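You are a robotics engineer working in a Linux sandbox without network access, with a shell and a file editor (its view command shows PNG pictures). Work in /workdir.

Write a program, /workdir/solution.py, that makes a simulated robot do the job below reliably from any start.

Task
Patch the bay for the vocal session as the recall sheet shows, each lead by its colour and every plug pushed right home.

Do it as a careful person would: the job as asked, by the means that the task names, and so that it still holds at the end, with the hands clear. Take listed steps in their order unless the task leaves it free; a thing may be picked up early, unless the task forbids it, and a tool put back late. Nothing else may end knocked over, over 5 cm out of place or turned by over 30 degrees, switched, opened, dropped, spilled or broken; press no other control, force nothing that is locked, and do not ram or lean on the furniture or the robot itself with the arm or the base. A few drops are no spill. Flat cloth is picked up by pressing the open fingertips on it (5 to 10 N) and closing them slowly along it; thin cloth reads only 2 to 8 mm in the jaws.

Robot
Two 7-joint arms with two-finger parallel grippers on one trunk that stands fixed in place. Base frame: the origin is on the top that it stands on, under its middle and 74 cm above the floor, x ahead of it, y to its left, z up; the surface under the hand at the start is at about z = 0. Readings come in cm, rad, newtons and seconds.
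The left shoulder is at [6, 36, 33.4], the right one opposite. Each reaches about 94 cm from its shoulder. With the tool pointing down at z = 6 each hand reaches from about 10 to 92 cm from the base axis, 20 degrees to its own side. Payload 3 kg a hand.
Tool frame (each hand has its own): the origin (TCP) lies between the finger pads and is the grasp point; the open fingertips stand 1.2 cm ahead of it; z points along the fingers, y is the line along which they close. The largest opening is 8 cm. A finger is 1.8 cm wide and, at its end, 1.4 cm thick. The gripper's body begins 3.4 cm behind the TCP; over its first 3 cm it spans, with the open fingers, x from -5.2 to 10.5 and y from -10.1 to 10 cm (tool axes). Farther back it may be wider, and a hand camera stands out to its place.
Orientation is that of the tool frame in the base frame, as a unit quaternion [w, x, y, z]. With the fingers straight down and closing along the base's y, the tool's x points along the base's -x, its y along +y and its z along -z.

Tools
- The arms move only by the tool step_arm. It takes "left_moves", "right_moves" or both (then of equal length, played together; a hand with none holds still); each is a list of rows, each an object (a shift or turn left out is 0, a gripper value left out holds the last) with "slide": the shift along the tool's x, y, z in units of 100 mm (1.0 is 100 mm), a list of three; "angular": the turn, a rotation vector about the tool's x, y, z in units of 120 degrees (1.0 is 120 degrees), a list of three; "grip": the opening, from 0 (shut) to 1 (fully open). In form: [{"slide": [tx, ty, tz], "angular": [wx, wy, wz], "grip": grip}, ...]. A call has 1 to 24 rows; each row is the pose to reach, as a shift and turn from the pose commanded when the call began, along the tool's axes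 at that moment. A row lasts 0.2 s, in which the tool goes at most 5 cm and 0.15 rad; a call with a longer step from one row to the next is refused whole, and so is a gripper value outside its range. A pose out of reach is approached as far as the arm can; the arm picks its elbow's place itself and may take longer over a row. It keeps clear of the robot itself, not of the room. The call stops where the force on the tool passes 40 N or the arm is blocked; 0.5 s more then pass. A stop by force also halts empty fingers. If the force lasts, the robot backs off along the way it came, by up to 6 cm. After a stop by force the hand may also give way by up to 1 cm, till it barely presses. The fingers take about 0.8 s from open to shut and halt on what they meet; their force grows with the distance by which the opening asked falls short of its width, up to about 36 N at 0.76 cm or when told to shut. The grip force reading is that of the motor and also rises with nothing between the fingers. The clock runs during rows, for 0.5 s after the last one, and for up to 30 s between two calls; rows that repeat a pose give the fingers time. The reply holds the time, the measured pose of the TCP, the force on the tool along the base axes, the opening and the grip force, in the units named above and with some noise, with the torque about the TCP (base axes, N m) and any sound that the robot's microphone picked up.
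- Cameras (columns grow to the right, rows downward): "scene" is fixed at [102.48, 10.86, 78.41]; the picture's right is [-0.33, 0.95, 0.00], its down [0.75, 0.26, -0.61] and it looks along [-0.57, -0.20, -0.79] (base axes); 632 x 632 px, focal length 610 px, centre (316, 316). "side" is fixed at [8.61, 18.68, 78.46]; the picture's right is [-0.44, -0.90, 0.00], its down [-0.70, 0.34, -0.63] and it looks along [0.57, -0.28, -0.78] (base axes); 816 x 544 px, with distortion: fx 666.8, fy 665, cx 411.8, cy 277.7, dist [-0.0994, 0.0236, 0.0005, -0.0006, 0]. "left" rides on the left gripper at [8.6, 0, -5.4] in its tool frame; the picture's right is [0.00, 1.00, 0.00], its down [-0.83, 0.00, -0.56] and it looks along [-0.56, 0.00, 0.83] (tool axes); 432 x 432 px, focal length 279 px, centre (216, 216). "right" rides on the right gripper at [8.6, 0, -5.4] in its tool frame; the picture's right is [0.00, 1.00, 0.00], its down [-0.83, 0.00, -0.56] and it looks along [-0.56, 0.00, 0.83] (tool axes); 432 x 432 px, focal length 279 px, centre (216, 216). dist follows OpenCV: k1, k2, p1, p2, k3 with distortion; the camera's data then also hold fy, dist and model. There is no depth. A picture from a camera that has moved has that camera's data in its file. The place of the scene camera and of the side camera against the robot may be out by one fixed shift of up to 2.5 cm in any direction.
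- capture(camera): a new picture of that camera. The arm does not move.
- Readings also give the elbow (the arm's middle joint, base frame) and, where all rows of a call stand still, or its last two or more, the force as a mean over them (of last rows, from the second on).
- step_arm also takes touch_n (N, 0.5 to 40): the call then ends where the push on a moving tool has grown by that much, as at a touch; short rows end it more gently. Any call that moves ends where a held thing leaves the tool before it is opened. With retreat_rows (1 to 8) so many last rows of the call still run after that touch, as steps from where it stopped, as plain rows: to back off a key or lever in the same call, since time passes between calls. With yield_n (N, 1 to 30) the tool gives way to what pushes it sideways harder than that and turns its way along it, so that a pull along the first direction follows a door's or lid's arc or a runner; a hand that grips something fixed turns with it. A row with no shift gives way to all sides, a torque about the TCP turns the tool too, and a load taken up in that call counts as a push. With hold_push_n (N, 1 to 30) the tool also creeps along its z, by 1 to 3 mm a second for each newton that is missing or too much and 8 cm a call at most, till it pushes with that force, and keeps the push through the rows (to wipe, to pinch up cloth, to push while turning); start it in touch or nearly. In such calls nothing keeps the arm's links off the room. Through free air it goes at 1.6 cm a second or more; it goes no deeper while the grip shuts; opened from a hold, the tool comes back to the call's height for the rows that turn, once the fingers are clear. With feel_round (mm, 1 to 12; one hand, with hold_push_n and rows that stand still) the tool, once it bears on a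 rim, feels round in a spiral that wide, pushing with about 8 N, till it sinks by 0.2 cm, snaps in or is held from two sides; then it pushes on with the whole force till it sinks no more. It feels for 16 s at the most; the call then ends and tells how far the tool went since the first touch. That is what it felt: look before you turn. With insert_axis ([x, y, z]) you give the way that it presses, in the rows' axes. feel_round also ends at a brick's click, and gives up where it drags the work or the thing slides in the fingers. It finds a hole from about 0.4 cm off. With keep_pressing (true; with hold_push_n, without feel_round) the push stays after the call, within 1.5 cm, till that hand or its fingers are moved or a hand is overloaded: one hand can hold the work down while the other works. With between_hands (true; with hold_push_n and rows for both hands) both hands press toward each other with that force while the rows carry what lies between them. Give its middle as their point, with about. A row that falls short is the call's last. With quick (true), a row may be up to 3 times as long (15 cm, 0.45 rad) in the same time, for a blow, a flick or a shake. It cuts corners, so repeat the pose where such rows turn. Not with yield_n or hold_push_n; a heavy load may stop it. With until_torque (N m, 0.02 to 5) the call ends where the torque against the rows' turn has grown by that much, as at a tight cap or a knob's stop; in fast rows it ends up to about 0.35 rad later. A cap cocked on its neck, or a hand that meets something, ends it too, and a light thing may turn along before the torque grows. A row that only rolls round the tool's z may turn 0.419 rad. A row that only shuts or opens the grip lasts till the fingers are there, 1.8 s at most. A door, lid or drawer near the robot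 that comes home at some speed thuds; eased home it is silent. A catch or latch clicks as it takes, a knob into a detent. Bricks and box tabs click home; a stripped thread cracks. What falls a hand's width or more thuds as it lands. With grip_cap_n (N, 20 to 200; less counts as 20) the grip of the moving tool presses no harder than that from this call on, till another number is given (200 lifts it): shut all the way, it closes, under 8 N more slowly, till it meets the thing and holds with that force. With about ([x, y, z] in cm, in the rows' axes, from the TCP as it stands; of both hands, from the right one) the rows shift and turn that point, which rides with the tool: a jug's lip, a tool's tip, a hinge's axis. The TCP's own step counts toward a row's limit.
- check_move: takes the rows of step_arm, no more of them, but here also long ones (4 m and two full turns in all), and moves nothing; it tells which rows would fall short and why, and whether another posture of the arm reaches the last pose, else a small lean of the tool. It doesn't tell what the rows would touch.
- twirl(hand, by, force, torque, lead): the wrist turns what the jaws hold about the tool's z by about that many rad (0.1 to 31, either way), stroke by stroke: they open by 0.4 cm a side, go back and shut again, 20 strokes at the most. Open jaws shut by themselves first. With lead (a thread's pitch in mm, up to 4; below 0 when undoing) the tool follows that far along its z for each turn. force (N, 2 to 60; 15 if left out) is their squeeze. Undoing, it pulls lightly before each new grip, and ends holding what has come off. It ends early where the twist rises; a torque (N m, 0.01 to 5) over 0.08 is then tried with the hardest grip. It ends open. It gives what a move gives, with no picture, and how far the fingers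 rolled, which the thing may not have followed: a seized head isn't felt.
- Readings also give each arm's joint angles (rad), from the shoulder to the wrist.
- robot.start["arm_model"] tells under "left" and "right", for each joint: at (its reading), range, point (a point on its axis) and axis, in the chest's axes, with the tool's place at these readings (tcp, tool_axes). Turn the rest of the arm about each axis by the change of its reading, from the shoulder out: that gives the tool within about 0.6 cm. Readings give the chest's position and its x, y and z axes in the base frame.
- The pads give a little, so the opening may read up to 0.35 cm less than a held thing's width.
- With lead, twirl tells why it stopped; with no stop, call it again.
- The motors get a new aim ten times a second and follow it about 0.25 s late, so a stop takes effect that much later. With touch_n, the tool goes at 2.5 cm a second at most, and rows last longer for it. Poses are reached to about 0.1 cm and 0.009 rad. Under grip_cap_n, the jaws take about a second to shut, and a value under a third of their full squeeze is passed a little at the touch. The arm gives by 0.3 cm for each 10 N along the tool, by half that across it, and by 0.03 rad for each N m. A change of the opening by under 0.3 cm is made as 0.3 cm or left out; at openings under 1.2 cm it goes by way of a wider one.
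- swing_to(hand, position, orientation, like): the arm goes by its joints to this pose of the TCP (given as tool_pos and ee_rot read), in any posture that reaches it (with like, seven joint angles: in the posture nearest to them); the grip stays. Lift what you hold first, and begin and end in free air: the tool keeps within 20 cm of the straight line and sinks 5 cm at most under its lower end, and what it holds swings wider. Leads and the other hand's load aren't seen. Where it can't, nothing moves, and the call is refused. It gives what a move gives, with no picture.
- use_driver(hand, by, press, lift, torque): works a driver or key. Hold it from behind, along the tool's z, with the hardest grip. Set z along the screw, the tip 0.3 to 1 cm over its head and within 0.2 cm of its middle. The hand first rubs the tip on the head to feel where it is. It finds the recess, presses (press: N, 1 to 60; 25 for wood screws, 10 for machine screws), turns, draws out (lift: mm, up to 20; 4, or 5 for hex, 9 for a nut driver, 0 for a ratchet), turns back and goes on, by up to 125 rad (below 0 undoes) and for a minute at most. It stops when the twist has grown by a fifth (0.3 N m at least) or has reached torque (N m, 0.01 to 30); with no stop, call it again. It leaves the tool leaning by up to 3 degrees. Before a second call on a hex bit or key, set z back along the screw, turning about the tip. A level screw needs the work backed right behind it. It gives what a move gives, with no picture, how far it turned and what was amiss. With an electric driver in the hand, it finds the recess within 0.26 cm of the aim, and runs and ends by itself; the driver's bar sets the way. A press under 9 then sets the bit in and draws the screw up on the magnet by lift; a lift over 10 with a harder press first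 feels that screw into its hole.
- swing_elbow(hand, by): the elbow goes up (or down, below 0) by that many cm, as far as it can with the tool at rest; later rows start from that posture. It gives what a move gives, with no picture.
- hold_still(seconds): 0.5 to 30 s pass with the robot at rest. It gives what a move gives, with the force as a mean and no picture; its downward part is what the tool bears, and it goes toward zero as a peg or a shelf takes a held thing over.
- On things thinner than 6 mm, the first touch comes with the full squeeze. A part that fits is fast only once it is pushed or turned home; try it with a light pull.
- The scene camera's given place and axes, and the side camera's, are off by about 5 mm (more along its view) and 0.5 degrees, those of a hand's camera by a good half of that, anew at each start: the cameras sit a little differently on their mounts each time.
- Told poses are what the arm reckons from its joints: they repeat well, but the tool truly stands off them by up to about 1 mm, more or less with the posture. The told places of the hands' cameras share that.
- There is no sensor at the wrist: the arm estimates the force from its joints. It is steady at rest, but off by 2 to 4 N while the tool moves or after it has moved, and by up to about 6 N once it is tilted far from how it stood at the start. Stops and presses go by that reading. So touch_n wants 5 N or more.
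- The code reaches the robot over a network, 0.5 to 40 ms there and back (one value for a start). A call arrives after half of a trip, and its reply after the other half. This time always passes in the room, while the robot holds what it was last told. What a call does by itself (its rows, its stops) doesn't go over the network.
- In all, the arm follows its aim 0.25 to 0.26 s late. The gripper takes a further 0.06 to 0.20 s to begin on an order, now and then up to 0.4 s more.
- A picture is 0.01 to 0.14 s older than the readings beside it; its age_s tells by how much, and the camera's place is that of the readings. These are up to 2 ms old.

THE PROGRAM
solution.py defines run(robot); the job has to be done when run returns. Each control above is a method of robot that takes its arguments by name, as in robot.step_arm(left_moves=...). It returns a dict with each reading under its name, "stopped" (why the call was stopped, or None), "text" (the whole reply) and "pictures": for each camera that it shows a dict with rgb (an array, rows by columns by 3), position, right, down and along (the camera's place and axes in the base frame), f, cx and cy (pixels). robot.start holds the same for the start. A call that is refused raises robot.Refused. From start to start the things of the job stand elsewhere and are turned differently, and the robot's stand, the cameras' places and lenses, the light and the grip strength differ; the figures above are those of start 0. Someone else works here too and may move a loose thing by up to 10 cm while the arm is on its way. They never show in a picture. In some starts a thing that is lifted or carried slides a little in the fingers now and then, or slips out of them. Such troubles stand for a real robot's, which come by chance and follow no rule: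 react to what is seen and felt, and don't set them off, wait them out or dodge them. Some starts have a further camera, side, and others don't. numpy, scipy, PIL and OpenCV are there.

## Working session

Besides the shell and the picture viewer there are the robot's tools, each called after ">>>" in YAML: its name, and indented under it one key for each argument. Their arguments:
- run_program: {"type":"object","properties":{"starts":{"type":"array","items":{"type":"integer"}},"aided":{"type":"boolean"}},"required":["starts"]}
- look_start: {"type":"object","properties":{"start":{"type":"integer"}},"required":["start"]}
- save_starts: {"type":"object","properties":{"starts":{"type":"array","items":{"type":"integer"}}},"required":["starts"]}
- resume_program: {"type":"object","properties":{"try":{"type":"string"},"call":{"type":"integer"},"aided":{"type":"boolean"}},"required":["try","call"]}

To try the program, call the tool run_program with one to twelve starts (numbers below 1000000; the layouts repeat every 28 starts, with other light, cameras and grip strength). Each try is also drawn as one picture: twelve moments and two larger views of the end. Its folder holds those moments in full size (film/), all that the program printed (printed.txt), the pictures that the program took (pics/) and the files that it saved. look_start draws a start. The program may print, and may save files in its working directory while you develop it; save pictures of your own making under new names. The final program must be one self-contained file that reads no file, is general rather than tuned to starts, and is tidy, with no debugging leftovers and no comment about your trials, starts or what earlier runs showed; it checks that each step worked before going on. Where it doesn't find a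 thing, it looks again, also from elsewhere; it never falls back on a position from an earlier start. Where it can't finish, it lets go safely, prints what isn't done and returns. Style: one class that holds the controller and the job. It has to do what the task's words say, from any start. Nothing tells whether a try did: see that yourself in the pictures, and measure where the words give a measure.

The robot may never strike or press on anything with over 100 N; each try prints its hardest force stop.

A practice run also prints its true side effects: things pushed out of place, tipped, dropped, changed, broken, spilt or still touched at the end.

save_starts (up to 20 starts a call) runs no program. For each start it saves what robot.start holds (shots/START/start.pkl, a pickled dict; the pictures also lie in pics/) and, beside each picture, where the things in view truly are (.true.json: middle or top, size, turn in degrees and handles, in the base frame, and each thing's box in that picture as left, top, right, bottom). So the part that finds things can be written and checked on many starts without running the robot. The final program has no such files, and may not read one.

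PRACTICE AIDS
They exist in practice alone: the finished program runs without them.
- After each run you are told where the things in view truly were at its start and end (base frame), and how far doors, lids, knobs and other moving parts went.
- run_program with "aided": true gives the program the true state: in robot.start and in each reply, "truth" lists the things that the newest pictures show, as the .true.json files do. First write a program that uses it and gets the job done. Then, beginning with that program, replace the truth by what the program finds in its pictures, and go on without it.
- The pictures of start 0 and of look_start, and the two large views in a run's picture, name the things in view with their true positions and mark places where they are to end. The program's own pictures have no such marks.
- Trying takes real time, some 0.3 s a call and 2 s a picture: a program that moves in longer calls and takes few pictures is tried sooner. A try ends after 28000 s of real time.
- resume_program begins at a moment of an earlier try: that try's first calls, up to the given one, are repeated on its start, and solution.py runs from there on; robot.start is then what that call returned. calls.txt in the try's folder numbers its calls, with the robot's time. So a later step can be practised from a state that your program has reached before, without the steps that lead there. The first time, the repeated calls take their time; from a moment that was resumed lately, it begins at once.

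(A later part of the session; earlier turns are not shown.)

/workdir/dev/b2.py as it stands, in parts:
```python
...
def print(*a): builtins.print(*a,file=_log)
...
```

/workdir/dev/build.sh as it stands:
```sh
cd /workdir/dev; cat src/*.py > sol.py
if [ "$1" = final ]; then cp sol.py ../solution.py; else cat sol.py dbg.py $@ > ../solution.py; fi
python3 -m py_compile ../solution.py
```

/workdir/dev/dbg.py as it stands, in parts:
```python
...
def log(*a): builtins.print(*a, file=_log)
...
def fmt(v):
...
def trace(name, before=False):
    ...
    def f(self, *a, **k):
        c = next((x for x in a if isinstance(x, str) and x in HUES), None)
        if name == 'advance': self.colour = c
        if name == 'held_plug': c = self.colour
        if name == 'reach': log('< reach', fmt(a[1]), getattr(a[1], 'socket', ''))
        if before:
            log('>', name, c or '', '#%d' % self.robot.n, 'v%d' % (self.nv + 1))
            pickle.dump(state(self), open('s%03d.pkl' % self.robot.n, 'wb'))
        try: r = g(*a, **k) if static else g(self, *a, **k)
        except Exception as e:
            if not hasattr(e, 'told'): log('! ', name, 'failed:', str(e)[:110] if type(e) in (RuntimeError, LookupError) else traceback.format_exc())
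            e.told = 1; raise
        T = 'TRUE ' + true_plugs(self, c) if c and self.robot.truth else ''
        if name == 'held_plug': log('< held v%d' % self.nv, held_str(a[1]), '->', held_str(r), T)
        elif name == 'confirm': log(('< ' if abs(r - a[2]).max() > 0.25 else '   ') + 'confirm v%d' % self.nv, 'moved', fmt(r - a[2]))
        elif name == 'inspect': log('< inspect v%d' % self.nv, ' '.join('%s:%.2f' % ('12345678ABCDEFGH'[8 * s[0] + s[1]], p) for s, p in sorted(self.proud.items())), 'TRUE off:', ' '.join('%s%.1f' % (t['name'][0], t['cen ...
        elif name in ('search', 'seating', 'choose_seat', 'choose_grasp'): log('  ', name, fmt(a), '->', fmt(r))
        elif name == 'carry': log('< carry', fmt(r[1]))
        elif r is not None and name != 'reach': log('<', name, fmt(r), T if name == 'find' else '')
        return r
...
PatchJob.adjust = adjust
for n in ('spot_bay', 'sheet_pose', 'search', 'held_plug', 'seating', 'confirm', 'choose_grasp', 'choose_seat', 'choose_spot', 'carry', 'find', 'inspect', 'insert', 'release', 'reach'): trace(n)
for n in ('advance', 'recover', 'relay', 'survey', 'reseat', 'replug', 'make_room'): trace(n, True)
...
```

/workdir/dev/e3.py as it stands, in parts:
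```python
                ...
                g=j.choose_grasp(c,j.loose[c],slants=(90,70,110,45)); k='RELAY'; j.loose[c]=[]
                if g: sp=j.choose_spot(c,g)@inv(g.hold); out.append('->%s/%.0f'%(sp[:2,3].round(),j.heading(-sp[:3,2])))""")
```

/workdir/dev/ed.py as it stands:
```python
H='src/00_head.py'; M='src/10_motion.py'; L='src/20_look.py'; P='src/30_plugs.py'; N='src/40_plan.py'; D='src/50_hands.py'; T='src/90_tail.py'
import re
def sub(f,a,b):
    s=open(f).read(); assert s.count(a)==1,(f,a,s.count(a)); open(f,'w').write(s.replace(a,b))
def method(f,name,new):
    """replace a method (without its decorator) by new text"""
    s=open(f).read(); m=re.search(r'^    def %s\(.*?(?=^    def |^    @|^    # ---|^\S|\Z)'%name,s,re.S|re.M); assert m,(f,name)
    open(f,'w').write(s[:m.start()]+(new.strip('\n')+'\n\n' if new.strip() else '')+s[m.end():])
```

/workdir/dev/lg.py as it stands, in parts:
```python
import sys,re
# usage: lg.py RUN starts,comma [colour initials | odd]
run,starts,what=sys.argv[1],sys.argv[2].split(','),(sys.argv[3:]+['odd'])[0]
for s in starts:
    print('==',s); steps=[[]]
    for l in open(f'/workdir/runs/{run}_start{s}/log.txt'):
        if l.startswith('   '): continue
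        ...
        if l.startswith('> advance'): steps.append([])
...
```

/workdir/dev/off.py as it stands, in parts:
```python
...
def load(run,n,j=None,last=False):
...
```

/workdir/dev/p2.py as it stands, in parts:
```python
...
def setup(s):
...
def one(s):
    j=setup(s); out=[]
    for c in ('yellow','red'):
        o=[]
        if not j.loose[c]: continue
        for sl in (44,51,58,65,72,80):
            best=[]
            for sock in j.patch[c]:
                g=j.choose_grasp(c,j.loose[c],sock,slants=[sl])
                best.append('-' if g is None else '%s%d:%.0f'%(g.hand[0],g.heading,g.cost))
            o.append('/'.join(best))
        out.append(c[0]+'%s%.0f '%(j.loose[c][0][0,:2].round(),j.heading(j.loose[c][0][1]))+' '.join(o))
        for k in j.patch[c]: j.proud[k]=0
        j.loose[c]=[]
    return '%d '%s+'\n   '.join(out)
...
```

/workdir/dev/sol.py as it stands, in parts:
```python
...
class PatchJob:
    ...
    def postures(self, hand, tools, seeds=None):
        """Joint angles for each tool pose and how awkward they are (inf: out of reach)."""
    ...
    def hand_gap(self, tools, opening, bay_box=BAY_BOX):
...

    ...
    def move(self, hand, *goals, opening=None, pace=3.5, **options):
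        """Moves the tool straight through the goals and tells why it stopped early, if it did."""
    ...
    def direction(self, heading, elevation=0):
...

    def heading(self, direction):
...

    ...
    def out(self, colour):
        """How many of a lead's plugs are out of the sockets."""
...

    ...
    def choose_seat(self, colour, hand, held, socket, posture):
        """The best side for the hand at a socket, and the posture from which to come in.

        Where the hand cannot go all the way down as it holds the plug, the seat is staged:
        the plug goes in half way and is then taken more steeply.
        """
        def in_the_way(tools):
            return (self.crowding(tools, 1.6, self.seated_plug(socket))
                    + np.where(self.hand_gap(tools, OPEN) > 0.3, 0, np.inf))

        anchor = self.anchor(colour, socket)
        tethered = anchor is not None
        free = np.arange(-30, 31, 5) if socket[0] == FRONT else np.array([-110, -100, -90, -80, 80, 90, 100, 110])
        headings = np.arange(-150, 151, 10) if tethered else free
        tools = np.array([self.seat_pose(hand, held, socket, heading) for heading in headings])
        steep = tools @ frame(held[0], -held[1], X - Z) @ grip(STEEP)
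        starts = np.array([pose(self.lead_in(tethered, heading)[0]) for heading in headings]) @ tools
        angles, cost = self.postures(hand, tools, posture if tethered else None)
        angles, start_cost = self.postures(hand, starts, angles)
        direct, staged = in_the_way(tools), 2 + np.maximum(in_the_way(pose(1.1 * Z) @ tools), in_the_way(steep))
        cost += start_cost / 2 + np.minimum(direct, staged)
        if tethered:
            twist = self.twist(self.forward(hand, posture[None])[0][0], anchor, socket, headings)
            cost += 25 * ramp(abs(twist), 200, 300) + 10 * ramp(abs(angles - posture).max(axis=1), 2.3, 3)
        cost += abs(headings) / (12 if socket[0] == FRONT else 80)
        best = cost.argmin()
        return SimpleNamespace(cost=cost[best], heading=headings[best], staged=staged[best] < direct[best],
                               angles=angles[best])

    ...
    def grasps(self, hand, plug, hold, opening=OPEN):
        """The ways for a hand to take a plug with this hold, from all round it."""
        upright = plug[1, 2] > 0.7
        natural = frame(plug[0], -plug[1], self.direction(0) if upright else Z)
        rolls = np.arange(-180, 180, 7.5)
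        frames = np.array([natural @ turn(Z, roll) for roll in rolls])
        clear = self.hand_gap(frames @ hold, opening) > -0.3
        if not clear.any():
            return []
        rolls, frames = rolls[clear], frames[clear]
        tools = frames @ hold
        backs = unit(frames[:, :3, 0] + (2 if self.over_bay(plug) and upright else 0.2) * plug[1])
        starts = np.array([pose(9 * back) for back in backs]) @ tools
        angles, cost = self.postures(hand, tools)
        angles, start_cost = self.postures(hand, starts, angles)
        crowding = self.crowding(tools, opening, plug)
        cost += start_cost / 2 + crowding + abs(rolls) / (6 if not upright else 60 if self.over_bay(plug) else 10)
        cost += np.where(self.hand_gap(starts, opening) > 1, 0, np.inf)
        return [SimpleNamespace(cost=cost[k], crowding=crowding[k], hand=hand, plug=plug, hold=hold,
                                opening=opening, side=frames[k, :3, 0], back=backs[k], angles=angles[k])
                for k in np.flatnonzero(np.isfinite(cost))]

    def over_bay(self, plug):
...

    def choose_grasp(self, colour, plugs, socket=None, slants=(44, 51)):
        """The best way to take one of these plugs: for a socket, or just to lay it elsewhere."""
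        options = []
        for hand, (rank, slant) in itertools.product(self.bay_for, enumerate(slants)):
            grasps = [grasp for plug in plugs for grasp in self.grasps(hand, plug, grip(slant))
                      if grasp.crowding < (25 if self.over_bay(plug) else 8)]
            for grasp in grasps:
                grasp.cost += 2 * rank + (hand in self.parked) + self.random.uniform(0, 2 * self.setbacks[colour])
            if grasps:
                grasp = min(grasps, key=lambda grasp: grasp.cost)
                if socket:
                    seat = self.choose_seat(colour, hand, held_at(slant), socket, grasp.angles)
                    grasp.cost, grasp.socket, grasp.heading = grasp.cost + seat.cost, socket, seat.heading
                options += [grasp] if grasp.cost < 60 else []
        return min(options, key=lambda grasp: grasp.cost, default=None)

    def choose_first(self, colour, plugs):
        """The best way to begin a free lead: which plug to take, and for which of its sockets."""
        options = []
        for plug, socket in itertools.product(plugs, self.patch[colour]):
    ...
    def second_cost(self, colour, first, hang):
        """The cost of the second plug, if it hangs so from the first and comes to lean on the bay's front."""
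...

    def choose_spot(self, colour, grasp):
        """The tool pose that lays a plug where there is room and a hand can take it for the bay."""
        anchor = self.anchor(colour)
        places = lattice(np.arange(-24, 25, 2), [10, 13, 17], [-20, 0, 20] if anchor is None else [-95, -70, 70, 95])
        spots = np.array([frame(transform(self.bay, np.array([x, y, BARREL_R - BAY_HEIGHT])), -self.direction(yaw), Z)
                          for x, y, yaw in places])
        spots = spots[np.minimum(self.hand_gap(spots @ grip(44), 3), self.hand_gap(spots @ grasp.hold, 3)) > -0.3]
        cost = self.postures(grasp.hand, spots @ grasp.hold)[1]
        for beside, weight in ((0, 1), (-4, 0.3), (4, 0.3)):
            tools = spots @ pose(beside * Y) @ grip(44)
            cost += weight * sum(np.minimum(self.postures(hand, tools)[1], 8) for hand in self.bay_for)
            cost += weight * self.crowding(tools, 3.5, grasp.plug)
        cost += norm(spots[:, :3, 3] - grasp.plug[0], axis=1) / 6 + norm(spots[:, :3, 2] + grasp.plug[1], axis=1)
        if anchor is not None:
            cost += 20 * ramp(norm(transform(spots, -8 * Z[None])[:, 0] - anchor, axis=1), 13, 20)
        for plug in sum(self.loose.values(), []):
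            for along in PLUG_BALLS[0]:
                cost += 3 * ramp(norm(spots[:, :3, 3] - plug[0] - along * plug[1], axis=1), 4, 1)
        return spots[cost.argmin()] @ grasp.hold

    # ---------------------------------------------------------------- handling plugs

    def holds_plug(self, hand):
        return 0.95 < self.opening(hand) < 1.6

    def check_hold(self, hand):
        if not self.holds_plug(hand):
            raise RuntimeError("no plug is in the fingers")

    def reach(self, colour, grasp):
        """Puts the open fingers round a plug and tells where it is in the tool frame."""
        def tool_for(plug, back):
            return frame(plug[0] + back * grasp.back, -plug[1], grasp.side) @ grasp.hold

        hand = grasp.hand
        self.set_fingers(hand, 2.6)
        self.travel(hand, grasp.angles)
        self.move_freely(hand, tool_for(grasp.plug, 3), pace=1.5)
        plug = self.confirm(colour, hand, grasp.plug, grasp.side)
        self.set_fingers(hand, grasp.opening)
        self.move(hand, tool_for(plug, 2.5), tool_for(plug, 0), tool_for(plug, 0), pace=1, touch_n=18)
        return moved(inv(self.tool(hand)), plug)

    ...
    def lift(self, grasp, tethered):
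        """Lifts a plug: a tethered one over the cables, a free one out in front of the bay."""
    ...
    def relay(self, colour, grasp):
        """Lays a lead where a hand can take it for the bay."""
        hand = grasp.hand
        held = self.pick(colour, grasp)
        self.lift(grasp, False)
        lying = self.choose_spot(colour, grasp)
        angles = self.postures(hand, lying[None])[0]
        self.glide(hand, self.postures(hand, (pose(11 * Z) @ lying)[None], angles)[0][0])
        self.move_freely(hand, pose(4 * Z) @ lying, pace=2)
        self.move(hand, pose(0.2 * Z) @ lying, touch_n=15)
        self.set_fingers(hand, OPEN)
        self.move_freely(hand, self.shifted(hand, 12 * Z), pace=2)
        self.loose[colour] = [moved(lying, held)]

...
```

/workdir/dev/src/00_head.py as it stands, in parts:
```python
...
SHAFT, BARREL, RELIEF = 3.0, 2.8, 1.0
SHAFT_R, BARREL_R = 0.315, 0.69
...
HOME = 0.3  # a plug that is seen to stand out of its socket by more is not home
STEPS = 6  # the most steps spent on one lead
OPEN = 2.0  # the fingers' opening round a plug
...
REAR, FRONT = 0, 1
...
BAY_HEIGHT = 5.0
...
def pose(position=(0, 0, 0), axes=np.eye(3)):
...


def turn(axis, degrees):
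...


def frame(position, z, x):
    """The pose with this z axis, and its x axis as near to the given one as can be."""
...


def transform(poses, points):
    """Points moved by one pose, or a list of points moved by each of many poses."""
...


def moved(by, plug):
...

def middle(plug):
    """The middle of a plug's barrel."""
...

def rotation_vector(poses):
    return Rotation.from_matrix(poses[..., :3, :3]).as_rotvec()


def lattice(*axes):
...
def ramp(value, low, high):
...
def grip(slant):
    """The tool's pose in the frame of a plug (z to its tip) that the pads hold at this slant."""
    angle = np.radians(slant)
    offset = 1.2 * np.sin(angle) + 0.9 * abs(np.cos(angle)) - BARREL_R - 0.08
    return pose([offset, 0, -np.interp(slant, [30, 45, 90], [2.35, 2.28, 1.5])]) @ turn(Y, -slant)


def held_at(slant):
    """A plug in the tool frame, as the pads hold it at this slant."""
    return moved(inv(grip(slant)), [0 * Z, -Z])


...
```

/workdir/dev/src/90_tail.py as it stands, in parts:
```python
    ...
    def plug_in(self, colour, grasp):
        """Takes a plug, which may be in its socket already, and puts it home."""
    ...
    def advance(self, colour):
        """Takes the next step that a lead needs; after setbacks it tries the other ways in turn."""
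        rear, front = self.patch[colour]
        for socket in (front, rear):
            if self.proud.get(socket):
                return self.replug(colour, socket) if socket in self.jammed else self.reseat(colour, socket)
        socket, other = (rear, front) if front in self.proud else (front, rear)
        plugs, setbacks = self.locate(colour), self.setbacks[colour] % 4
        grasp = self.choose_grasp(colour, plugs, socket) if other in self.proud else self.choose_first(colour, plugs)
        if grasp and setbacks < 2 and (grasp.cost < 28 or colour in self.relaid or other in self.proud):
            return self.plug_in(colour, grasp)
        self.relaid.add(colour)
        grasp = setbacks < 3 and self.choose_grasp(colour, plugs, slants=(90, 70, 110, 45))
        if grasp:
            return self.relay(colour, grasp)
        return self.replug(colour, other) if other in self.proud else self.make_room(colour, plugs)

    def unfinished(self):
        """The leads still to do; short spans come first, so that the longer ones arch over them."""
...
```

View /workdir/tmp/m.png

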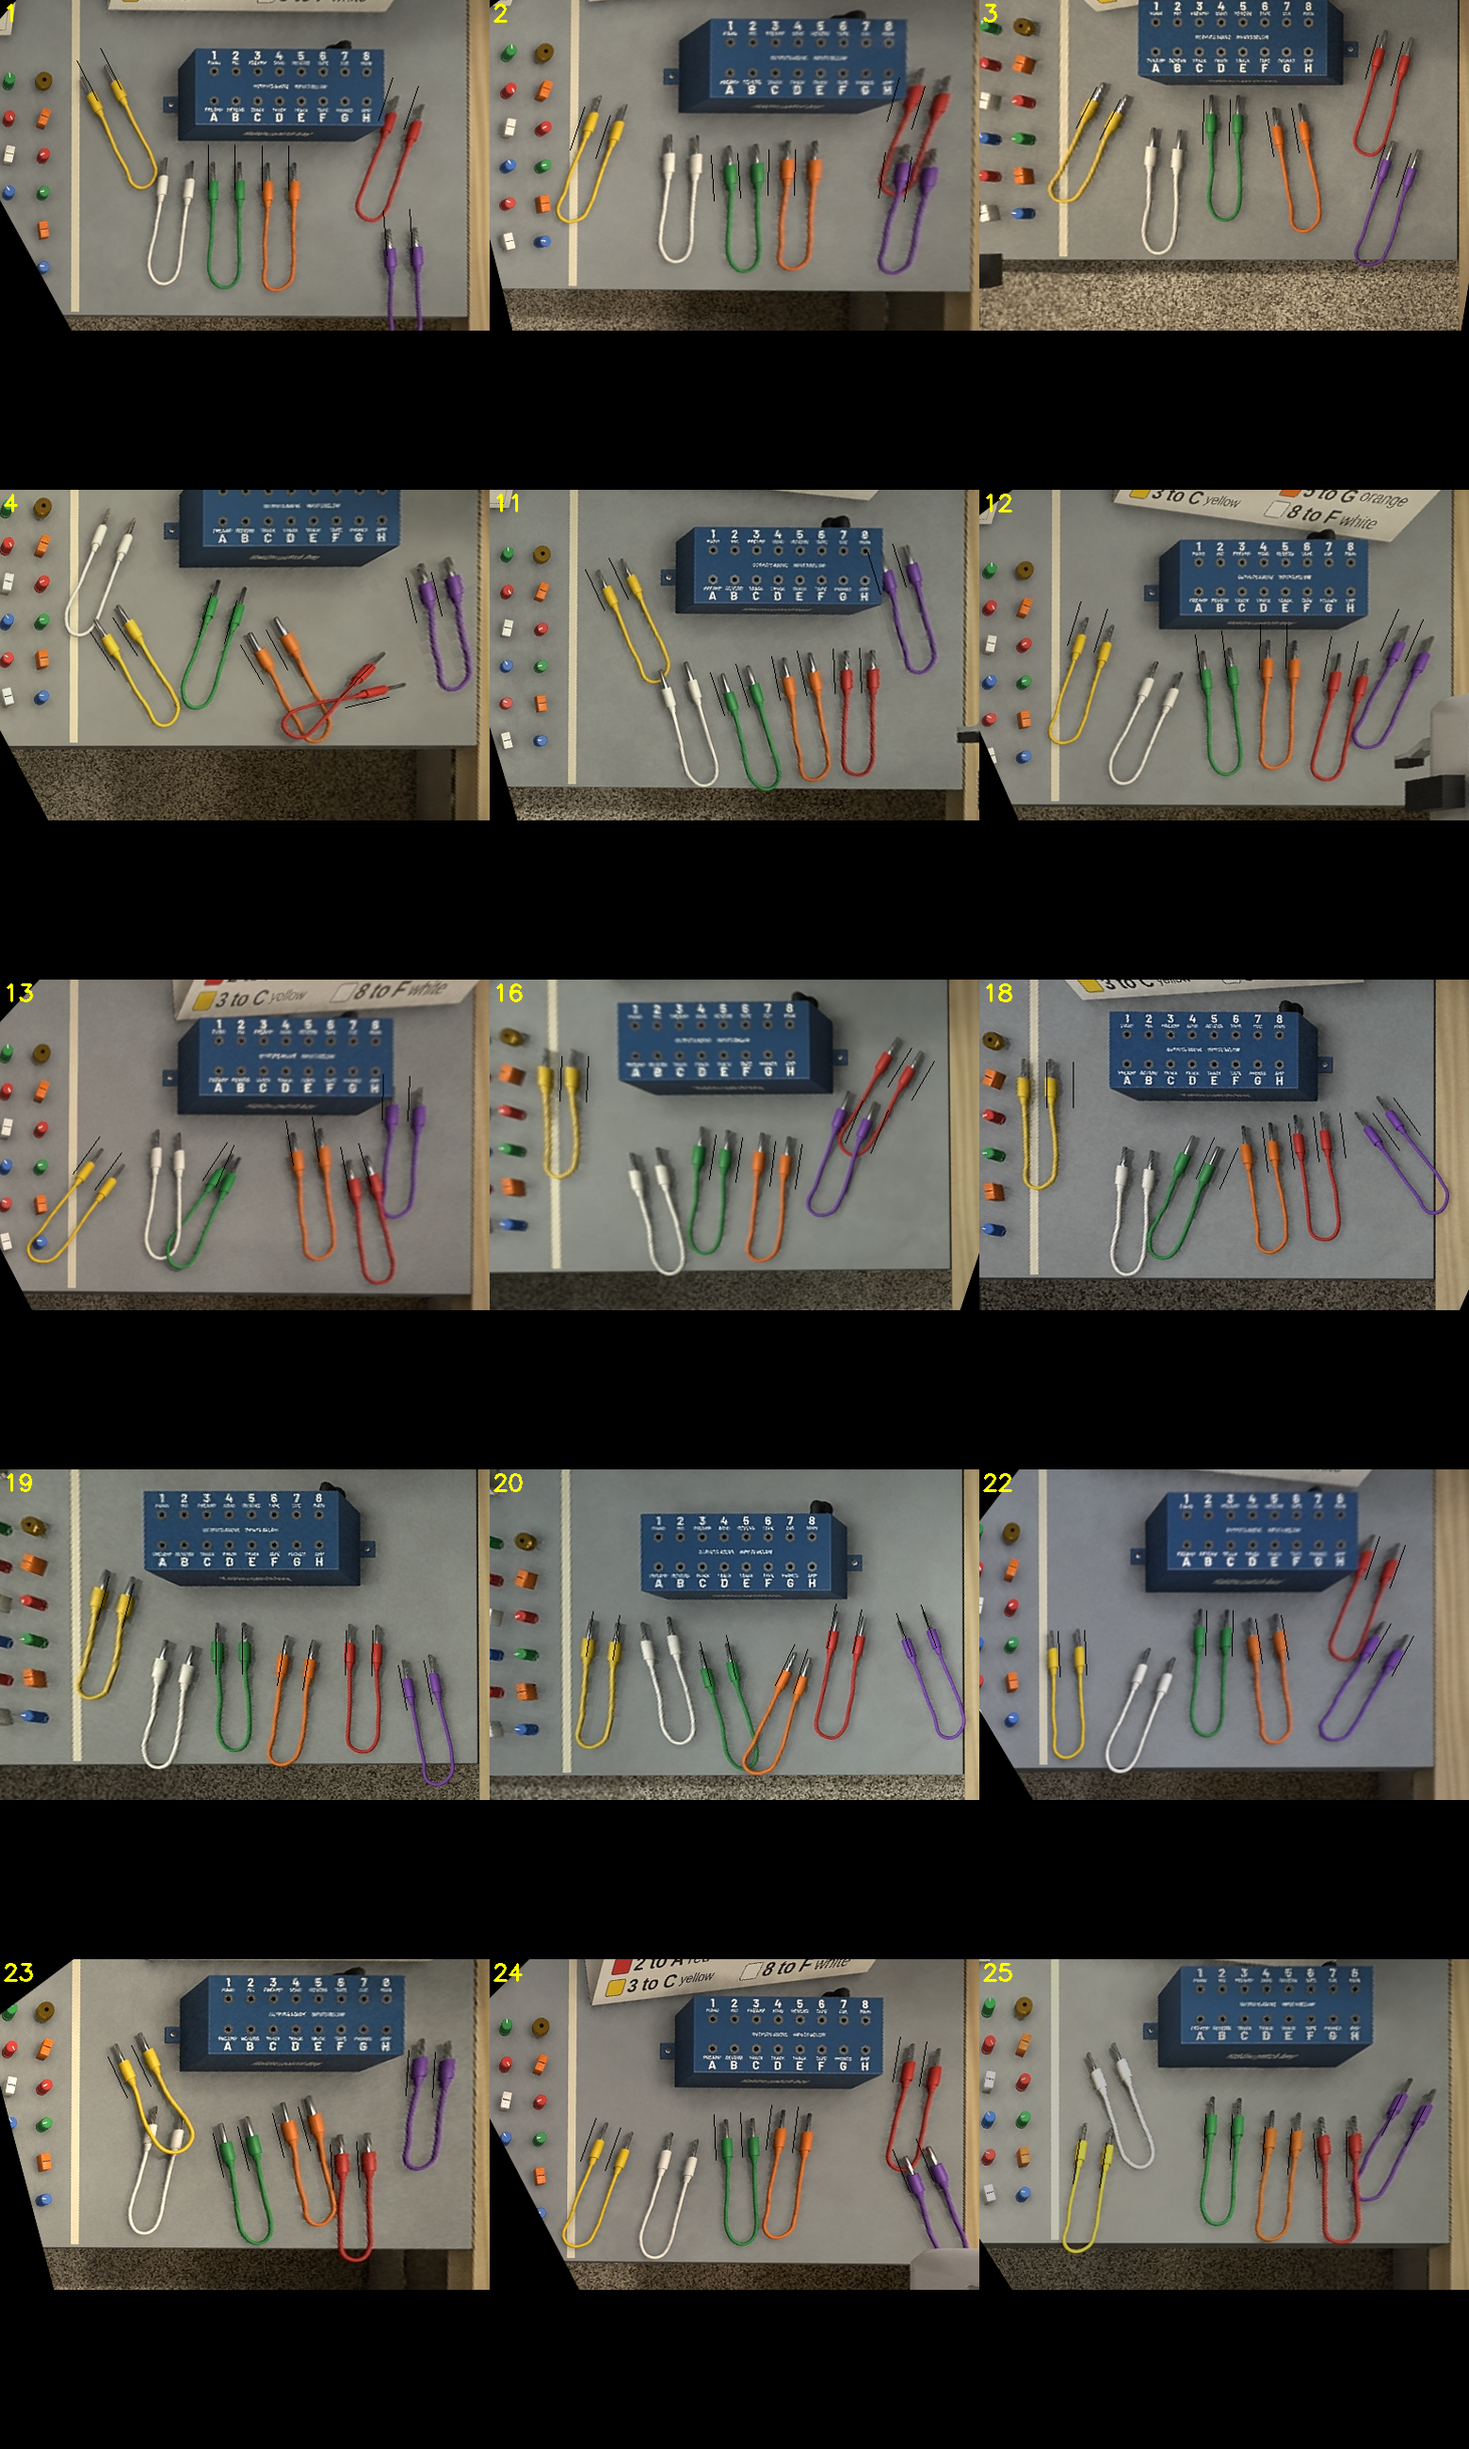

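```bash
cd /workdir/runs; for d in 016_* 017_*; do echo "$d: $(grep -h '^! ' $d/log.txt | grep -v look_at | cut -c4-75 | sort | uniq -c | tr -s ' ' | tr '\n' ';')"; done; ls 017_start5 | grep -v pkl; cd ../dev; python3 p1.py 4 5
```

```text
016_start10:  1 advance failed: the fingers met something on the way to the plug; 1 insert failed: the plug did not find its socket; 1 insert failed: the plug would not go home; 1 release failed: stopped in row 13 (right hand): the force on the tool pa;
016_start15:  1 advance failed: the fingers met something on the way to the plug; 3 confirm failed: the plug is no longer where it was seen;
016_start25:  1 advance failed: the fingers met something on the way to the plug; 2 insert failed: the plug would not go home;
016_start6:  2 insert failed: the plug would not go home; 5 relay failed: the fingers met something on the way to the plug; 1 release failed: the arm fell short;
017_start1: 
017_start13:  1 advance failed: the lead was not found; 1 carry failed: stopped in row 10 (right hand): the held thing left the to; 2 confirm failed: the plug is no longer where it was seen; 1 insert failed: no plug is in the fingers; 1 make_room failed: no hand can take its plug; 1 release failed: the arm fell short;
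017_start15:  1 insert failed: no plug is in the fingers;
017_start20: 
017_start25:  1 insert failed: the plug would not go home; 1 release failed: the arm fell short;
017_start3:  2 advance failed: the fingers met something on the way to the plug;
017_start5:  2 confirm failed: the plug is no longer where it was seen; 1 insert failed: the plug did not find its socket;
017_start7:  1 carry failed: stopped in row 10 (right hand): the held thing left the to; 3 make_room failed: no hand can take its plug; 1 make_room failed: stopped in row 3 (right hand): the force on the tool p;
calls.txt
film
film.png
log.txt
pics
printed.txt
solution.py
4 -26 yR-80@-2:r44/4[ 73. -12.]/33 ->[38. -9.]/-0 rRELAY:l90/0[38. -5.]/136 4s
5 -21 yR-80@-2:r44/5[ 77. -12.]/29 rR-90@-2:r44/4[ 37. -10.]/-3 4s
```

```bash
cd /workdir/dev; python3 lg.py 017 20 yrpowg | cut -c1-150 | head -120
```

```text
== 20
> advance yellow #42 v13
< find ([[72.8,-8.99,0.69],[0.13,0.99,-0.0]],[[76.7,-9.5,0.69],[0.14,0.99,-0.0]]) TRUE 76.9,-9.1,0.7/90 72.9,-8.6,0.7/90
> relay yellow #48 v15
< reach G(r s90 c0/0 at[72.9,-9.0,0.7])
< choose_spot [[0,0,-1.0],[73.4,-9.6,1.14]]
> advance yellow #62 v16
< find ([[77.1,-10.4,0.69],[-0.26,0.96,-0.0]],[[74.0,-11.0,0.69],[-0.35,0.94,-0.0]]) TRUE 77.1,-10.1,0.7/90 73.9,-10.7,0.7/90
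< reach G(r s44 c6/1 at[74.0,-11.1,0.7]) (0, 2)
< held v19 p44(1.07,-0.00,2.23) -> p44(1.06,-0.02,2.23) TRUE 62.4,-5.0,3.2/26 56.7,-11.1,9.8/1
< held v20 p44(1.06,-0.02,2.23) -> p44(1.04,-0.02,2.23) TRUE 61.0,-8.8,3.4/31 56.7,-23.1,9.8/1
< carry S(h-80 c2)
 * #87 st r (57.4,-22.9,7.25) F3 w1.27 sank (0.00,0.00,-1.94) snap
> advance yellow #89 v21
< find ([[59.0,-14.6,2.84],[-0.33,-0.08,0.94]]) TRUE 59.0,-14.7,3.2/19 56.7,-23.1,5.4/0
< reach G(l s44 c4/0 at[59.1,-14.6,2.8] side[0.1,1.0,0.1]) (1, 2)
< held v24 p44(0.97,0.00,2.29) -> p45(1.05,-0.05,2.32) TRUE 56.6,-13.8,21.5/2 56.7,-23.1,5.4/0
< held v25 p45(1.05,-0.05,2.32) -> p45(1.04,-0.04,2.31) TRUE 56.7,-18.8,9.8/0 56.7,-23.1,5.4/0
< carry S(h0 c0)
 * #116 st l (56.6,-18.0,7.34) F2 w1.27 sank (-0.01,-0.01,-1.86) snap
> advance red #118 v26
< find ([[40.2,-10.6,0.69],[0.2,0.98,-0.0]],[[36.3,-9.89,0.69],[0.2,0.98,-0.0]]) TRUE 40.3,-10.3,0.7/90 36.4,-9.5,0.7/90
< reach G(r s44 c5/0 at[36.3,-9.9,0.7]) (0, 1)
< held v29 p44(1.03,0.00,2.20) -> p44(1.05,0.00,2.24) TRUE 59.4,-6.8,3.3/14 59.7,-11.1,9.8/1
< held v30 p44(1.05,0.00,2.24) -> p44(1.07,0.00,2.24) TRUE 59.0,-14.8,3.4/2 59.8,-23.2,9.8/1
< carry S(h-90 c2)
 * #147 st r (60.5,-23.1,7.27) F3 w1.24 sank (0.01,0.00,-1.89) snap
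> advance red #149 v31
< find ([[59.0,-14.3,2.93],[0.05,-0.21,0.98]]) TRUE 59.1,-14.5,3.4/10 59.8,-23.1,5.4/1
< reach G(l s44 c3/0 at[59.1,-14.4,2.9] side[0,1.0,0.2]) (1, 0)
< held v34 p44(1.03,-0.00,2.24) -> p46(1.15,-0.01,2.28) TRUE 62.9,-13.7,21.5/5 59.8,-23.1,5.4/0
< held v35 p46(1.15,-0.01,2.28) -> p45(1.14,-0.00,2.28) TRUE 62.9,-18.8,9.8/3 59.8,-23.1,5.4/0
< carry S(h0 c0)
 * #176 st l (62.9,-18.1,7.39) F3 w1.30 sank (0.03,0.08,-2.96) snap
> advance purple #178 v36
< find ([[25.8,-10.7,0.69],[-0.34,0.94,0.0]],[[29.5,-9.36,0.69],[-0.35,0.94,0.0]]) TRUE 29.4,-9.0,0.7/90 25.6,-10.3,0.7/90
< reach G(r s44 c16/0 at[25.8,-10.7,0.7]) (1, 1)
< held v39 p44(0.96,0.00,2.19) -> p44(0.99,-0.02,2.21) TRUE 55.7,-7.5,3.3/16 59.8,-6.9,9.7/1
< held v40 p44(0.99,-0.02,2.21) -> p44(0.99,-0.01,2.21) TRUE 54.4,-14.5,3.3/14 59.7,-18.8,9.8/0
< carry S(h0 c7)
 * #207 st r (59.7,-18.0,7.24) F2 w1.27 sank (-0.01,0.03,-1.86) snap
> advance purple #209 v41
< find ([[54.6,-14.1,2.88],[-0.09,-0.28,0.96]]) TRUE 54.6,-14.3,3.3/17 59.8,-18.9,5.4/1
< reach G(l s44 c8/0 at[54.6,-14.1,2.9] side[0,1.0,0.3]) (0, 3)
< held v44 p44(1.04,0.00,2.17) -> p44(1.04,0.01,2.18) TRUE 51.1,-18.8,21.6/1 59.8,-18.9,5.4/1
< held v45 p44(1.04,0.01,2.18) -> p44(1.03,0.03,2.18) TRUE 53.6,-23.1,9.8/1 59.8,-18.9,5.4/0
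< carry S(h30 c5)
 * #236 st l (53.1,-22.4,7.29) F2 w1.30 sank (-0.04,0.06,-1.88) snap
> advance orange #238 v46
< find ([[47.7,-4.92,0.69],[0.38,0.93,-0.0]],[[44.9,-3.87,0.69],[0.32,0.95,-0.0]]) TRUE 47.8,-4.6,0.7/90 45.0,-3.5,0.7/90
< reach G(l s44 c24/6 at[47.7,-4.9,0.7]) (1, 6)
< held v49 p44(1.04,0.00,2.24) -> p44(1.04,-0.05,2.25) TRUE 44.2,-6.9,9.8/1 49.1,-9.0,3.3/11
< held v50 p44(1.04,-0.05,2.25) -> p44(1.00,-0.05,2.25) TRUE 44.3,-18.9,9.8/0 49.5,-14.4,3.3/18
< carry S(h-5 c1)
 * #265 st l (44.3,-18.1,7.35) F3 w1.30 sank (-0.02,0.02,-1.83) snap
> advance orange #267 v51
< find ([[49.3,-13.8,2.88],[0.13,-0.39,0.91]]) TRUE 44.3,-18.9,5.4/0 49.4,-14.1,3.2/22
< reach G(l s44 c20/0 at[49.4,-13.8,2.9] side[0.1,0.9,0.4]) (0, 4)
< held v54 p44(1.08,-0.00,2.12) -> p43(1.08,-0.01,2.15) TRUE 44.3,-18.9,5.4/0 48.0,-18.9,21.5/2
< held v55 p43(1.08,-0.01,2.15) -> p43(1.07,-0.01,2.16) TRUE 44.3,-18.9,5.4/0 50.5,-23.2,9.7/1
< carry S(h30 c7)
 * #292 st l (50.1,-22.5,7.36) F2 w1.30 sank (0.02,-0.03,-2.82) snap
> advance white #294 v56
< find ([[60.9,-10.7,0.69],[0.02,1.0,0.0]],[[67.3,-9.52,0.8],[-0.14,0.99,0.1]]) TRUE
< reach G(l s44 c9/0 at[67.4,-9.5,0.8] side[0,-0.1,1.0]) (1, 5)
< held v60 p44(1.08,-0.00,2.13) -> p45(1.12,-0.04,2.18) TRUE
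< held v61 p45(1.12,-0.04,2.18) -> p45(1.12,-0.07,2.20) TRUE
< carry S(h-5 c1)
 * #324 st l (47.4,-17.9,7.23) F3 w1.27 sank (-0.01,0.19,-2.12) snap
> advance white #326 v62
< find ([[52.4,-13.8,2.93],[0.13,-0.39,0.91]]) TRUE
< reach G(r s44 c7/0 at[52.4,-13.8,2.9] side[0.1,0.9,0.4]) (0, 7)
< held v65 p44(1.10,-0.00,2.12) -> p43(1.14,0.01,2.20) TRUE
< held v66 p43(1.14,0.01,2.20) -> p42(1.03,-0.01,2.26) TRUE
< carry S(h90 c12)
 * #355 st r (40.3,-23.0,7.30) F3 w1.27 sank (-0.01,0.01,-1.86) snap
> advance green #357 v67
< find ([[57.1,-5.51,0.69],[-0.41,0.91,-0.0]],[[59.4,-5.05,0.69],[-0.25,0.97,-0.0]]) TRUE 59.4,-4.6,0.7/90 57.0,-5.1,0.7/90
> make_room green #365 v69
< reach G(r s90 c0/0 at[59.5,-5.1,0.7])
> advance green #374 v70
< find ([[54.6,-6.33,0.69],[-0.22,0.98,-0.0]],[[59.4,-5.04,0.69],[-0.25,0.97,0.0]]) TRUE 59.4,-4.6,0.7/90 54.6,-5.9,0.7/90
< reach G(l s44 c9/0 at[54.7,-6.3,0.7]) (1, 3)
 * #390 st l (54.2,-4.05,1.51) F1 w1.98 FORCE at 40 N
< held v73 p44(1.01,0.00,2.22) -> p44(1.05,-0.03,2.24) TRUE 49.2,-8.5,3.3/13 53.5,-6.8,9.7/1
< held v74 p44(1.05,-0.03,2.24) -> p45(1.05,-0.04,2.25) TRUE 48.6,-14.4,3.4/17 53.6,-18.8,9.8/0
< carry S(h5 c3)
 * #402 st l (53.5,-18.1,7.30) F4 w1.27 sank (0.01,-0.02,-1.90) snap
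> advance green #404 v75
< find ([[48.8,-13.8,2.84],[-0.13,-0.39,0.91]]) TRUE 48.7,-14.0,3.1/23 53.5,-18.9,5.4/0
< reach G(r s44 c4/0 at[48.8,-13.8,2.8] side[-0.1,0.9,0.4]) (0, 0)
< held v78 p44(1.06,0.00,2.14) -> p44(1.06,-0.02,2.15) TRUE 66.7,-26.3,21.6/0 53.6,-18.9,5.4/0
< held v79 p44(1.06,-0.02,2.15) -> p44(1.05,-0.05,2.17) TRUE 62.8,-23.1,9.8/0 53.6,-18.9,5.4/0
< carry S(h-130 c2)
 * #430 st r (63.4,-23.6,7.26) F3 w1.27 sank (0.05,-0.02,-1.86) snap
< inspect v86 1:0.00 2:0.00 3:0.00 4:0.00 5:0.00 8:0.00 A:0.00 B:0.00 C:0.00 D:0.00 F:0.00 G:0.00 TRUE off:
END {(0,2):0 (1,2):0 (0,1):0 (1,0):0 (1,1):0 (0,3):0 (1,6):0 (0,4):0 (1,5):0 (0,7):0 (1,3):0 (0,0):0} 703s
```

```bash
cd /workdir/dev; cat > e10.py <<'E'
from ed import *
sub(H,"STEPS = 6 ","STEPS = 12 ")
sub(H," - BARREL_R - 0.08\n"," - BARREL_R\n")
sub(H,'''def held_at(slant):''','''def cheapest(options):
    return min(filter(None, options), key=lambda option: option.cost, default=None)


def held_at(slant):''')
sub(H,'''def rotation_vector(poses):''','''def other_side(plug, plugs, side):
    """On which side of a plug (1 or -1) the other lies, for a hand that comes from this side."""
    other = max(plugs, key=lambda other: norm(other[0] - plug[0]))
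    return np.sign((other[0] - plug[0]) @ np.cross(side, plug[1]))


def rotation_vector(poses):''')
sub(N,'''        angles, cost = self.postures(hand, tools, posture if tethered else None)
        angles, start_cost''','''        angles, cost = self.postures(hand, tools)
        if tethered:
            near, near_cost = self.postures(hand, tools, posture)
            angles, cost = np.where((near_cost < cost + 2)[:, None], near, angles), np.minimum(near_cost, cost + 2)
        angles, start_cost''')
method(N,'choose_grasp','''
    def choose_grasp(self, colour, plugs, socket=None, slants=(44, 51)):
        """The best way to take one of these plugs: for a socket, or just to lay it elsewhere."""
        options = []
        for hand, (rank, slant), shy in itertools.product(self.bay_for, enumerate(slants), [0] if socket else [0, 0.3]):
            grasps = [grasp for plug in plugs for grasp in self.grasps(hand, plug, pose(shy * X) @ grip(slant))
                      if grasp.crowding < (25 if self.over_bay(plug) else 8)]
            for grasp in grasps:
                grasp.cost += 2 * rank + 15 * shy + (hand in self.parked)
                grasp.cost += self.random.uniform(0, 2 * self.setbacks[colour])
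            for _ in range(3 if socket and self.anchor(colour, socket) is not None else 1):
                grasp = cheapest(grasps)
                grasps = [other for other in grasps if other.side @ grasp.side < 0.8]
                if grasp and socket:
                    seat = self.choose_seat(colour, hand, held_at(slant), socket, grasp.angles)
                    grasp.cost, grasp.socket, grasp.heading = grasp.cost + seat.cost, socket, seat.heading
                options.append(grasp)
        return cheapest(grasp for grasp in options if grasp and grasp.cost < 60)
''')
method(N,'choose_first','''
    def choose_first(self, colour, plug, plugs):
        """The best way to begin a free lead with this one of its plugs, and the socket for it."""
        rear, front = self.patch[colour]
        options = []
        for socket in [front] if (FRONT, rear[1]) in self.proud else [front, rear]:
            grasp = self.choose_grasp(colour, [plug], socket)
            if grasp:
                hang = 5 * other_side(plug, plugs, grasp.side) * turn(Z, grasp.heading)[:3, 0]
                grasp.cost += self.second_cost(colour, socket, hang)
                options += [grasp] if grasp.cost < 90 else []
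        return cheapest(options)
''')
method(N,'choose_spot','''
    def choose_spot(self, colour, grasp):
        """A plug's frame where it has room on the table and a hand can take it for the bay."""
        anchor, own = self.anchor(colour), grasp.plug
        yaws = np.arange(-30, 31, 15) if anchor is None else [-95, -70, 70, 95]
        spots = np.array([frame(transform(self.bay, np.array([x, y, BARREL_R - BAY_HEIGHT])), -self.direction(yaw), Z)
                          for x, y, yaw in lattice(np.arange(-26, 26, 1.5), [10, 12, 15, 18], yaws)])
        laid = np.stack([spots[:, :3, 3], -spots[:, :3, 2]], axis=1)
        cost = norm(laid - own, axis=2) @ [0.15, 1] + self.random.uniform(0, 1 + 2 * self.setbacks[colour], len(laid))
        body = transform(spots, np.outer([2, 0, -1.5, -3], Z))
        for plug in sum(self.loose.values(), []):
            if norm(middle(plug) - middle(own)) > 1.2:
                lead = plug[0] + np.outer(np.arange(-SHAFT, 17), plug[1])
                cost += 10 * ramp(norm(body[:, :, None] - lead, axis=3).min(axis=(1, 2)), 4, 1.5)
        if anchor is None:
            others = [plug for plug in self.loose[colour] if plug is not own] or [own]
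            cost += [8 * (other_side(plug, others, Z) * other_side(own, others, Z) < 0) for plug in laid]
        else:
            cost += 20 * ramp(norm(laid[:, 0] + 8 * laid[:, 1] - anchor, axis=1), 13, 20)
        cost[np.minimum(self.hand_gap(spots @ grip(44), 3), self.hand_gap(spots @ grasp.hold, 3)) < -0.3] += 100
        spots, cost = spots[np.argsort(cost)[:250]], np.sort(cost)[:250]
        cost += self.postures(grasp.hand, spots @ grasp.hold)[1]
        for hand, yaw in itertools.product(self.bay_for, (-10, 10)):
            cost += np.minimum(self.postures(hand, spots @ turn(X, yaw) @ grip(44))[1], 10) / 2
        return spots[cost.argmin()]

    def choose_relay(self, colour, plugs):
        """The best way to lay a lead elsewhere; its cost includes that of beginning the lead from there."""
        options = []
        for plug in plugs:
            grasp = self.choose_grasp(colour, [plug], slants=(90, 70, 110, 45))
            if grasp:
                grasp.spot = self.choose_spot(colour, grasp)
                if self.out(colour) == 2:
                    laid = moved(grasp.spot, [0 * Z, -Z])
                    self.loose[colour] = [laid if other is plug else other for other in plugs]
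                    then = self.choose_first(colour, laid, self.loose[colour])
                    self.loose[colour] = plugs
                    grasp.cost += then.cost if then else 90
                options.append(grasp)
        return cheapest(options)
''')
sub(D,'''self.move(hand, tool_for(plug, 2.5), tool_for(plug, 0), tool_for(plug, 0), pace=1, touch_n=18)''',
 '''self.move(hand, *(tool_for(plug, back) for back in (2.5, 0.6, 0.35, 0.2, 0.1, 0, 0)), pace=1, touch_n=18)''')
sub(D,'''        self.lift(grasp, False)
        lying = self.choose_spot(colour, grasp)
''','''        self.lift(grasp, False)
        self.check_hold(hand)
        lying = grasp.spot @ grasp.hold
''')
sub(T,'''        grasp = self.choose_grasp(colour, plugs, socket) if other in self.proud else self.choose_first(colour, plugs)
        if grasp and setbacks < 2 and (grasp.cost < 28 or colour in self.relaid or other in self.proud):
            return self.plug_in(colour, grasp)
        self.relaid.add(colour)
        grasp = setbacks < 3 and self.choose_grasp(colour, plugs, slants=(90, 70, 110, 45))
        if grasp:
            return self.relay(colour, grasp)
        return self.replug''','''        if other in self.proud:
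            grasp = self.choose_grasp(colour, plugs, socket)
        else:
            grasp = cheapest(self.choose_first(colour, plug, plugs) for plug in plugs)
        grasp = setbacks < 2 and grasp
        settled = grasp and (grasp.cost < 15 or colour in self.relaid or other in self.proud)
        relay = setbacks < 3 and not settled and self.choose_relay(colour, plugs)
        if relay and (not grasp or relay.cost + 12 < grasp.cost):
            self.relaid.add(colour)
            return self.relay(colour, relay)
        if grasp:
            return self.plug_in(colour, grasp)
        return self.replug''')
sub('dbg.py',"'choose_spot', 'carry'","'choose_relay', 'carry'")
sub('dbg.py',"        elif name == 'carry':","        elif name == 'choose_relay': log('< choose_relay', fmt(r), r and fmt(r.spot))\n        elif name == 'carry':")
E
python3 e10.py && sh build.sh; cat > p1.py <<'E'
from off import *
from p2 import setup
from multiprocessing import Pool
import json
def one(s):
    j=setup(s); out=[];t0=time.time()
    w=[t for f in glob.glob(f'../shots/{s}/pics/000_scene.true.json') for t in json.load(open(f))['things'] if 'white jack' in t['name']][0]
    j.loose['white']=[np.array([[w['centre'][0]+d,w['centre'][1]-9.7,.69],Y]) for d in (-2,2)]
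    def G(g): return f'{g.hand[0]}{np.degrees(np.arccos(g.hold[2,2])):.0f}/c{g.cost:.0f}%s/%.0f'%(g.plug[0,:2].round(),j.heading(g.plug[1])) if g else 'NONE'
    for c in j.unfinished():
        r,f=j.patch[c]; pl=j.loose[c]
        if pl and (c in('yellow','red','purple')):
            g=cheapest(j.choose_first(c,p,pl) for p in pl)
            out.append(f'| {c[0]}:'+G(g)+('%s%d'%('RF'[g.socket[0]],g.heading) if g else ''))
            if g is None or g.cost>15:
                e=j.choose_relay(c,pl)
                out.append(('RELAY ' if e and (not g or e.cost+12<g.cost) else 'no ')+G(e)+('->%s/%.0f'%(e.spot[:2,3].round(),j.heading(-e.spot[:3,2])) if e else ''))
        j.loose[c]=[]; j.proud[f]=0; j.proud[r]=0
    return ' '.join([str(s),*out,'%.0fs'%(time.time()-t0)]).replace('[ ','[').replace('.','')
for r in Pool(2).imap(one,map(int,sys.argv[1:])): print(r,flush=True)
E
export OMP_NUM_THREADS=1; python3 p1.py $(seq 0 27)
```

```text
0 | y:l44/c33[73 -11]/-11F0 RELAY r90/c6[73 -11]/-11->[71 -9]/30 | r:r44/c4[36 -5]/2R-90 | p:l44/c10[31 -13]/-17F0 10s
1 | y:r44/c10[79 -22]/27F0 | r:NONE RELAY l90/c10[30 -18]/-18->[29 -11]/-15 | p:l44/c11[30  1]/4F0 8s
2 | y:NONE RELAY r90/c4[75 -14]/-18->[74 -11]/30 | r:r44/c5[27 -18]/-17R-90 | p:l44/c10[29 -7]/-9F0 8s
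3 | y:NONE RELAY r90/c4[72 -16]/-27->[72 -14]/15 | r:NONE RELAY l90/c11[29 -25]/-16->[26 -16]/-15 | p:l44/c10[28 -8]/-18F0 12s
4 | y:r44/c4[73 -12]/33R-80 | r:l44/c31[38 -5]/136F0 RELAY l90/c6[38 -5]/136->[36 -11]/-0 | p:r44/c13[26 -19]/13F0 10s
5 | y:r44/c4[77 -12]/29R-80 | r:r44/c4[37 -10]/-3R-90 | p:l44/c11[27 -10]/-1F0 6s
6 | y:l44/c34[75 -5]/-8F0 RELAY r90/c9[75 -5]/-8->[64 -9]/-0 | r:r44/c5[28 -21]/31R-90 | p:l44/c11[29 -6]/8F0 9s
7 | y:r44/c10[77 -17]/25F0 | r:r44/c4[36 -9]/-11R-90 | p:l44/c10[27 -3]/-21F0 5s
8 | y:r44/c15[79 -19]/12F0 no r110/c8[75 -20]/12->[44 -3]/-0 | r:r44/c4[36 -10]/7R-90 | p:l44/c11[26 -11]/0F0 9s
9 | y:r44/c6[72 -20]/-9R-80 | r:r44/c4[36 -10]/0R-90 | p:l44/c10[26 -14]/-19F0 5s
10 | y:r44/c6[76 -7]/31R-80 | r:r44/c4[38 -4]/16R-90 | p:r44/c13[26 -13]/12F0 5s
11 | y:NONE RELAY r90/c8[76 -19]/25->[74 -11]/30 | r:r44/c4[36 -7]/2R-90 | p:r44/c14[30 -23]/17F0 8s
12 | y:NONE RELAY r90/c4[74 -13]/-17->[64 -9]/-0 | r:r44/c4[35 -8]/-13R-90 | p:l44/c10[26 -12]/-24F0 11s
13 | y:NONE RELAY r90/c6[75 -5]/-36->[53 -6]/-15 | r:r44/c9[37 -6]/16R-90 | p:l44/c10[30 -16]/-2F0 11s
14 | y:r44/c4[73 -11]/25R-80 | r:r44/c4[37 -8]/17R-90 | p:r44/c13[27 -6]/23F0 6s
15 | y:r44/c5[74 -14]/16R-80 | r:r44/c4[37 -9]/0R-90 | p:r44/c13[28 -5]/15F0 6s
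16 | y:NONE RELAY r90/c4[77 -19]/-2->[76 -11]/30 | r:r51/c7[26 -19]/-31R-90 | p:l44/c10[33 -11]/-22F0 9s
17 | y:r44/c11[80 -16]/26F0 | r:r44/c4[38 -8]/5R-90 | p:l44/c10[26 -14]/-19F0 5s
18 | y:NONE RELAY r90/c6[78 -18]/0->[74 -9]/30 | r:r44/c4[37 -11]/7R-90 | p:r44/c14[28 -14]/36F0 10s
19 | y:NONE RELAY r90/c6[72 -14]/-15->[30 -11]/-15 | r:r44/c4[36 -7]/-2R-90 | p:l44/c12[27 -2]/11F0 9s
20 | y:l44/c32[73 -9]/-8F0 RELAY r90/c4[73 -9]/-8->[71 -11]/15 | r:r44/c4[36 -10]/-11R-90 | p:r44/c14[26 -11]/20F0 10s
21 | y:r44/c11[80 -22]/23F0 | r:r44/c4[29 -23]/4R-80 | p:l44/c10[29 -10]/2F0 5s
22 | y:l44/c31[76 -7]/3F0 RELAY r90/c7[76 -7]/3->[76 -11]/30 | r:NONE RELAY l110/c9[29 -20]/-19->[26 -3]/-30 | p:l44/c10[28 -6]/-30F0 14s
23 | y:NONE RELAY r90/c10[71 -18]/25->[64 -6]/15 | r:r44/c4[38 -3]/4R-90 | p:l44/c10[26 -17]/-4F0 9s
24 | y:l51/c35[73 -6]/-20F0 RELAY r90/c4[73 -6]/-20->[41 -3]/-30 | r:r44/c4[26 -19]/-10R-90 | p:r44/c14[26 -4]/23F0 9s
25 | y:l44/c10[73 -3]/-9F0 | r:r44/c4[36 -5]/0R-90 | p:l44/c10[26 -9]/-26F0 5s
26 | y:r44/c7[74 -10]/13R-80 | r:r44/c4[37 -8]/20R-90 | p:NONE RELAY l110/c16[30 -16]/-30->[29 -11]/-15 9s
27 | y:r44/c13[80 -20]/15F0 | r:r44/c7[38 -8]/-2R-90 | p:l44/c10[27 -10]/-40F0 5s
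```

```bash
cd /workdir/dev; python3 - <<'E'
from ed import *
sub(N,"@ [0.15, 1]","@ [0.4, 1]")
E
sh build.sh; export OMP_NUM_THREADS=1; python3 p1.py 6 8 12 13 19 23 24 | cut -d'|' -f1,2
```

```text
6 | y:l44/c34[75 -5]/-8F0 RELAY r90/c9[75 -5]/-8->[64 -9]/-0 
8 | y:r44/c15[79 -19]/12F0 no r110/c9[75 -20]/12->[74 -11]/30 
12 | y:NONE RELAY r90/c4[74 -13]/-17->[64 -9]/-0 
13 | y:NONE RELAY r90/c6[75 -5]/-36->[53 -6]/-15 
19 | y:NONE RELAY r90/c10[72 -14]/-15->[72 -11]/-0 
23 | y:NONE RELAY r90/c10[71 -18]/25->[64 -6]/15 
24 | y:l51/c35[73 -6]/-20F0 RELAY r90/c4[73 -6]/-20->[62 -9]/-0 
```

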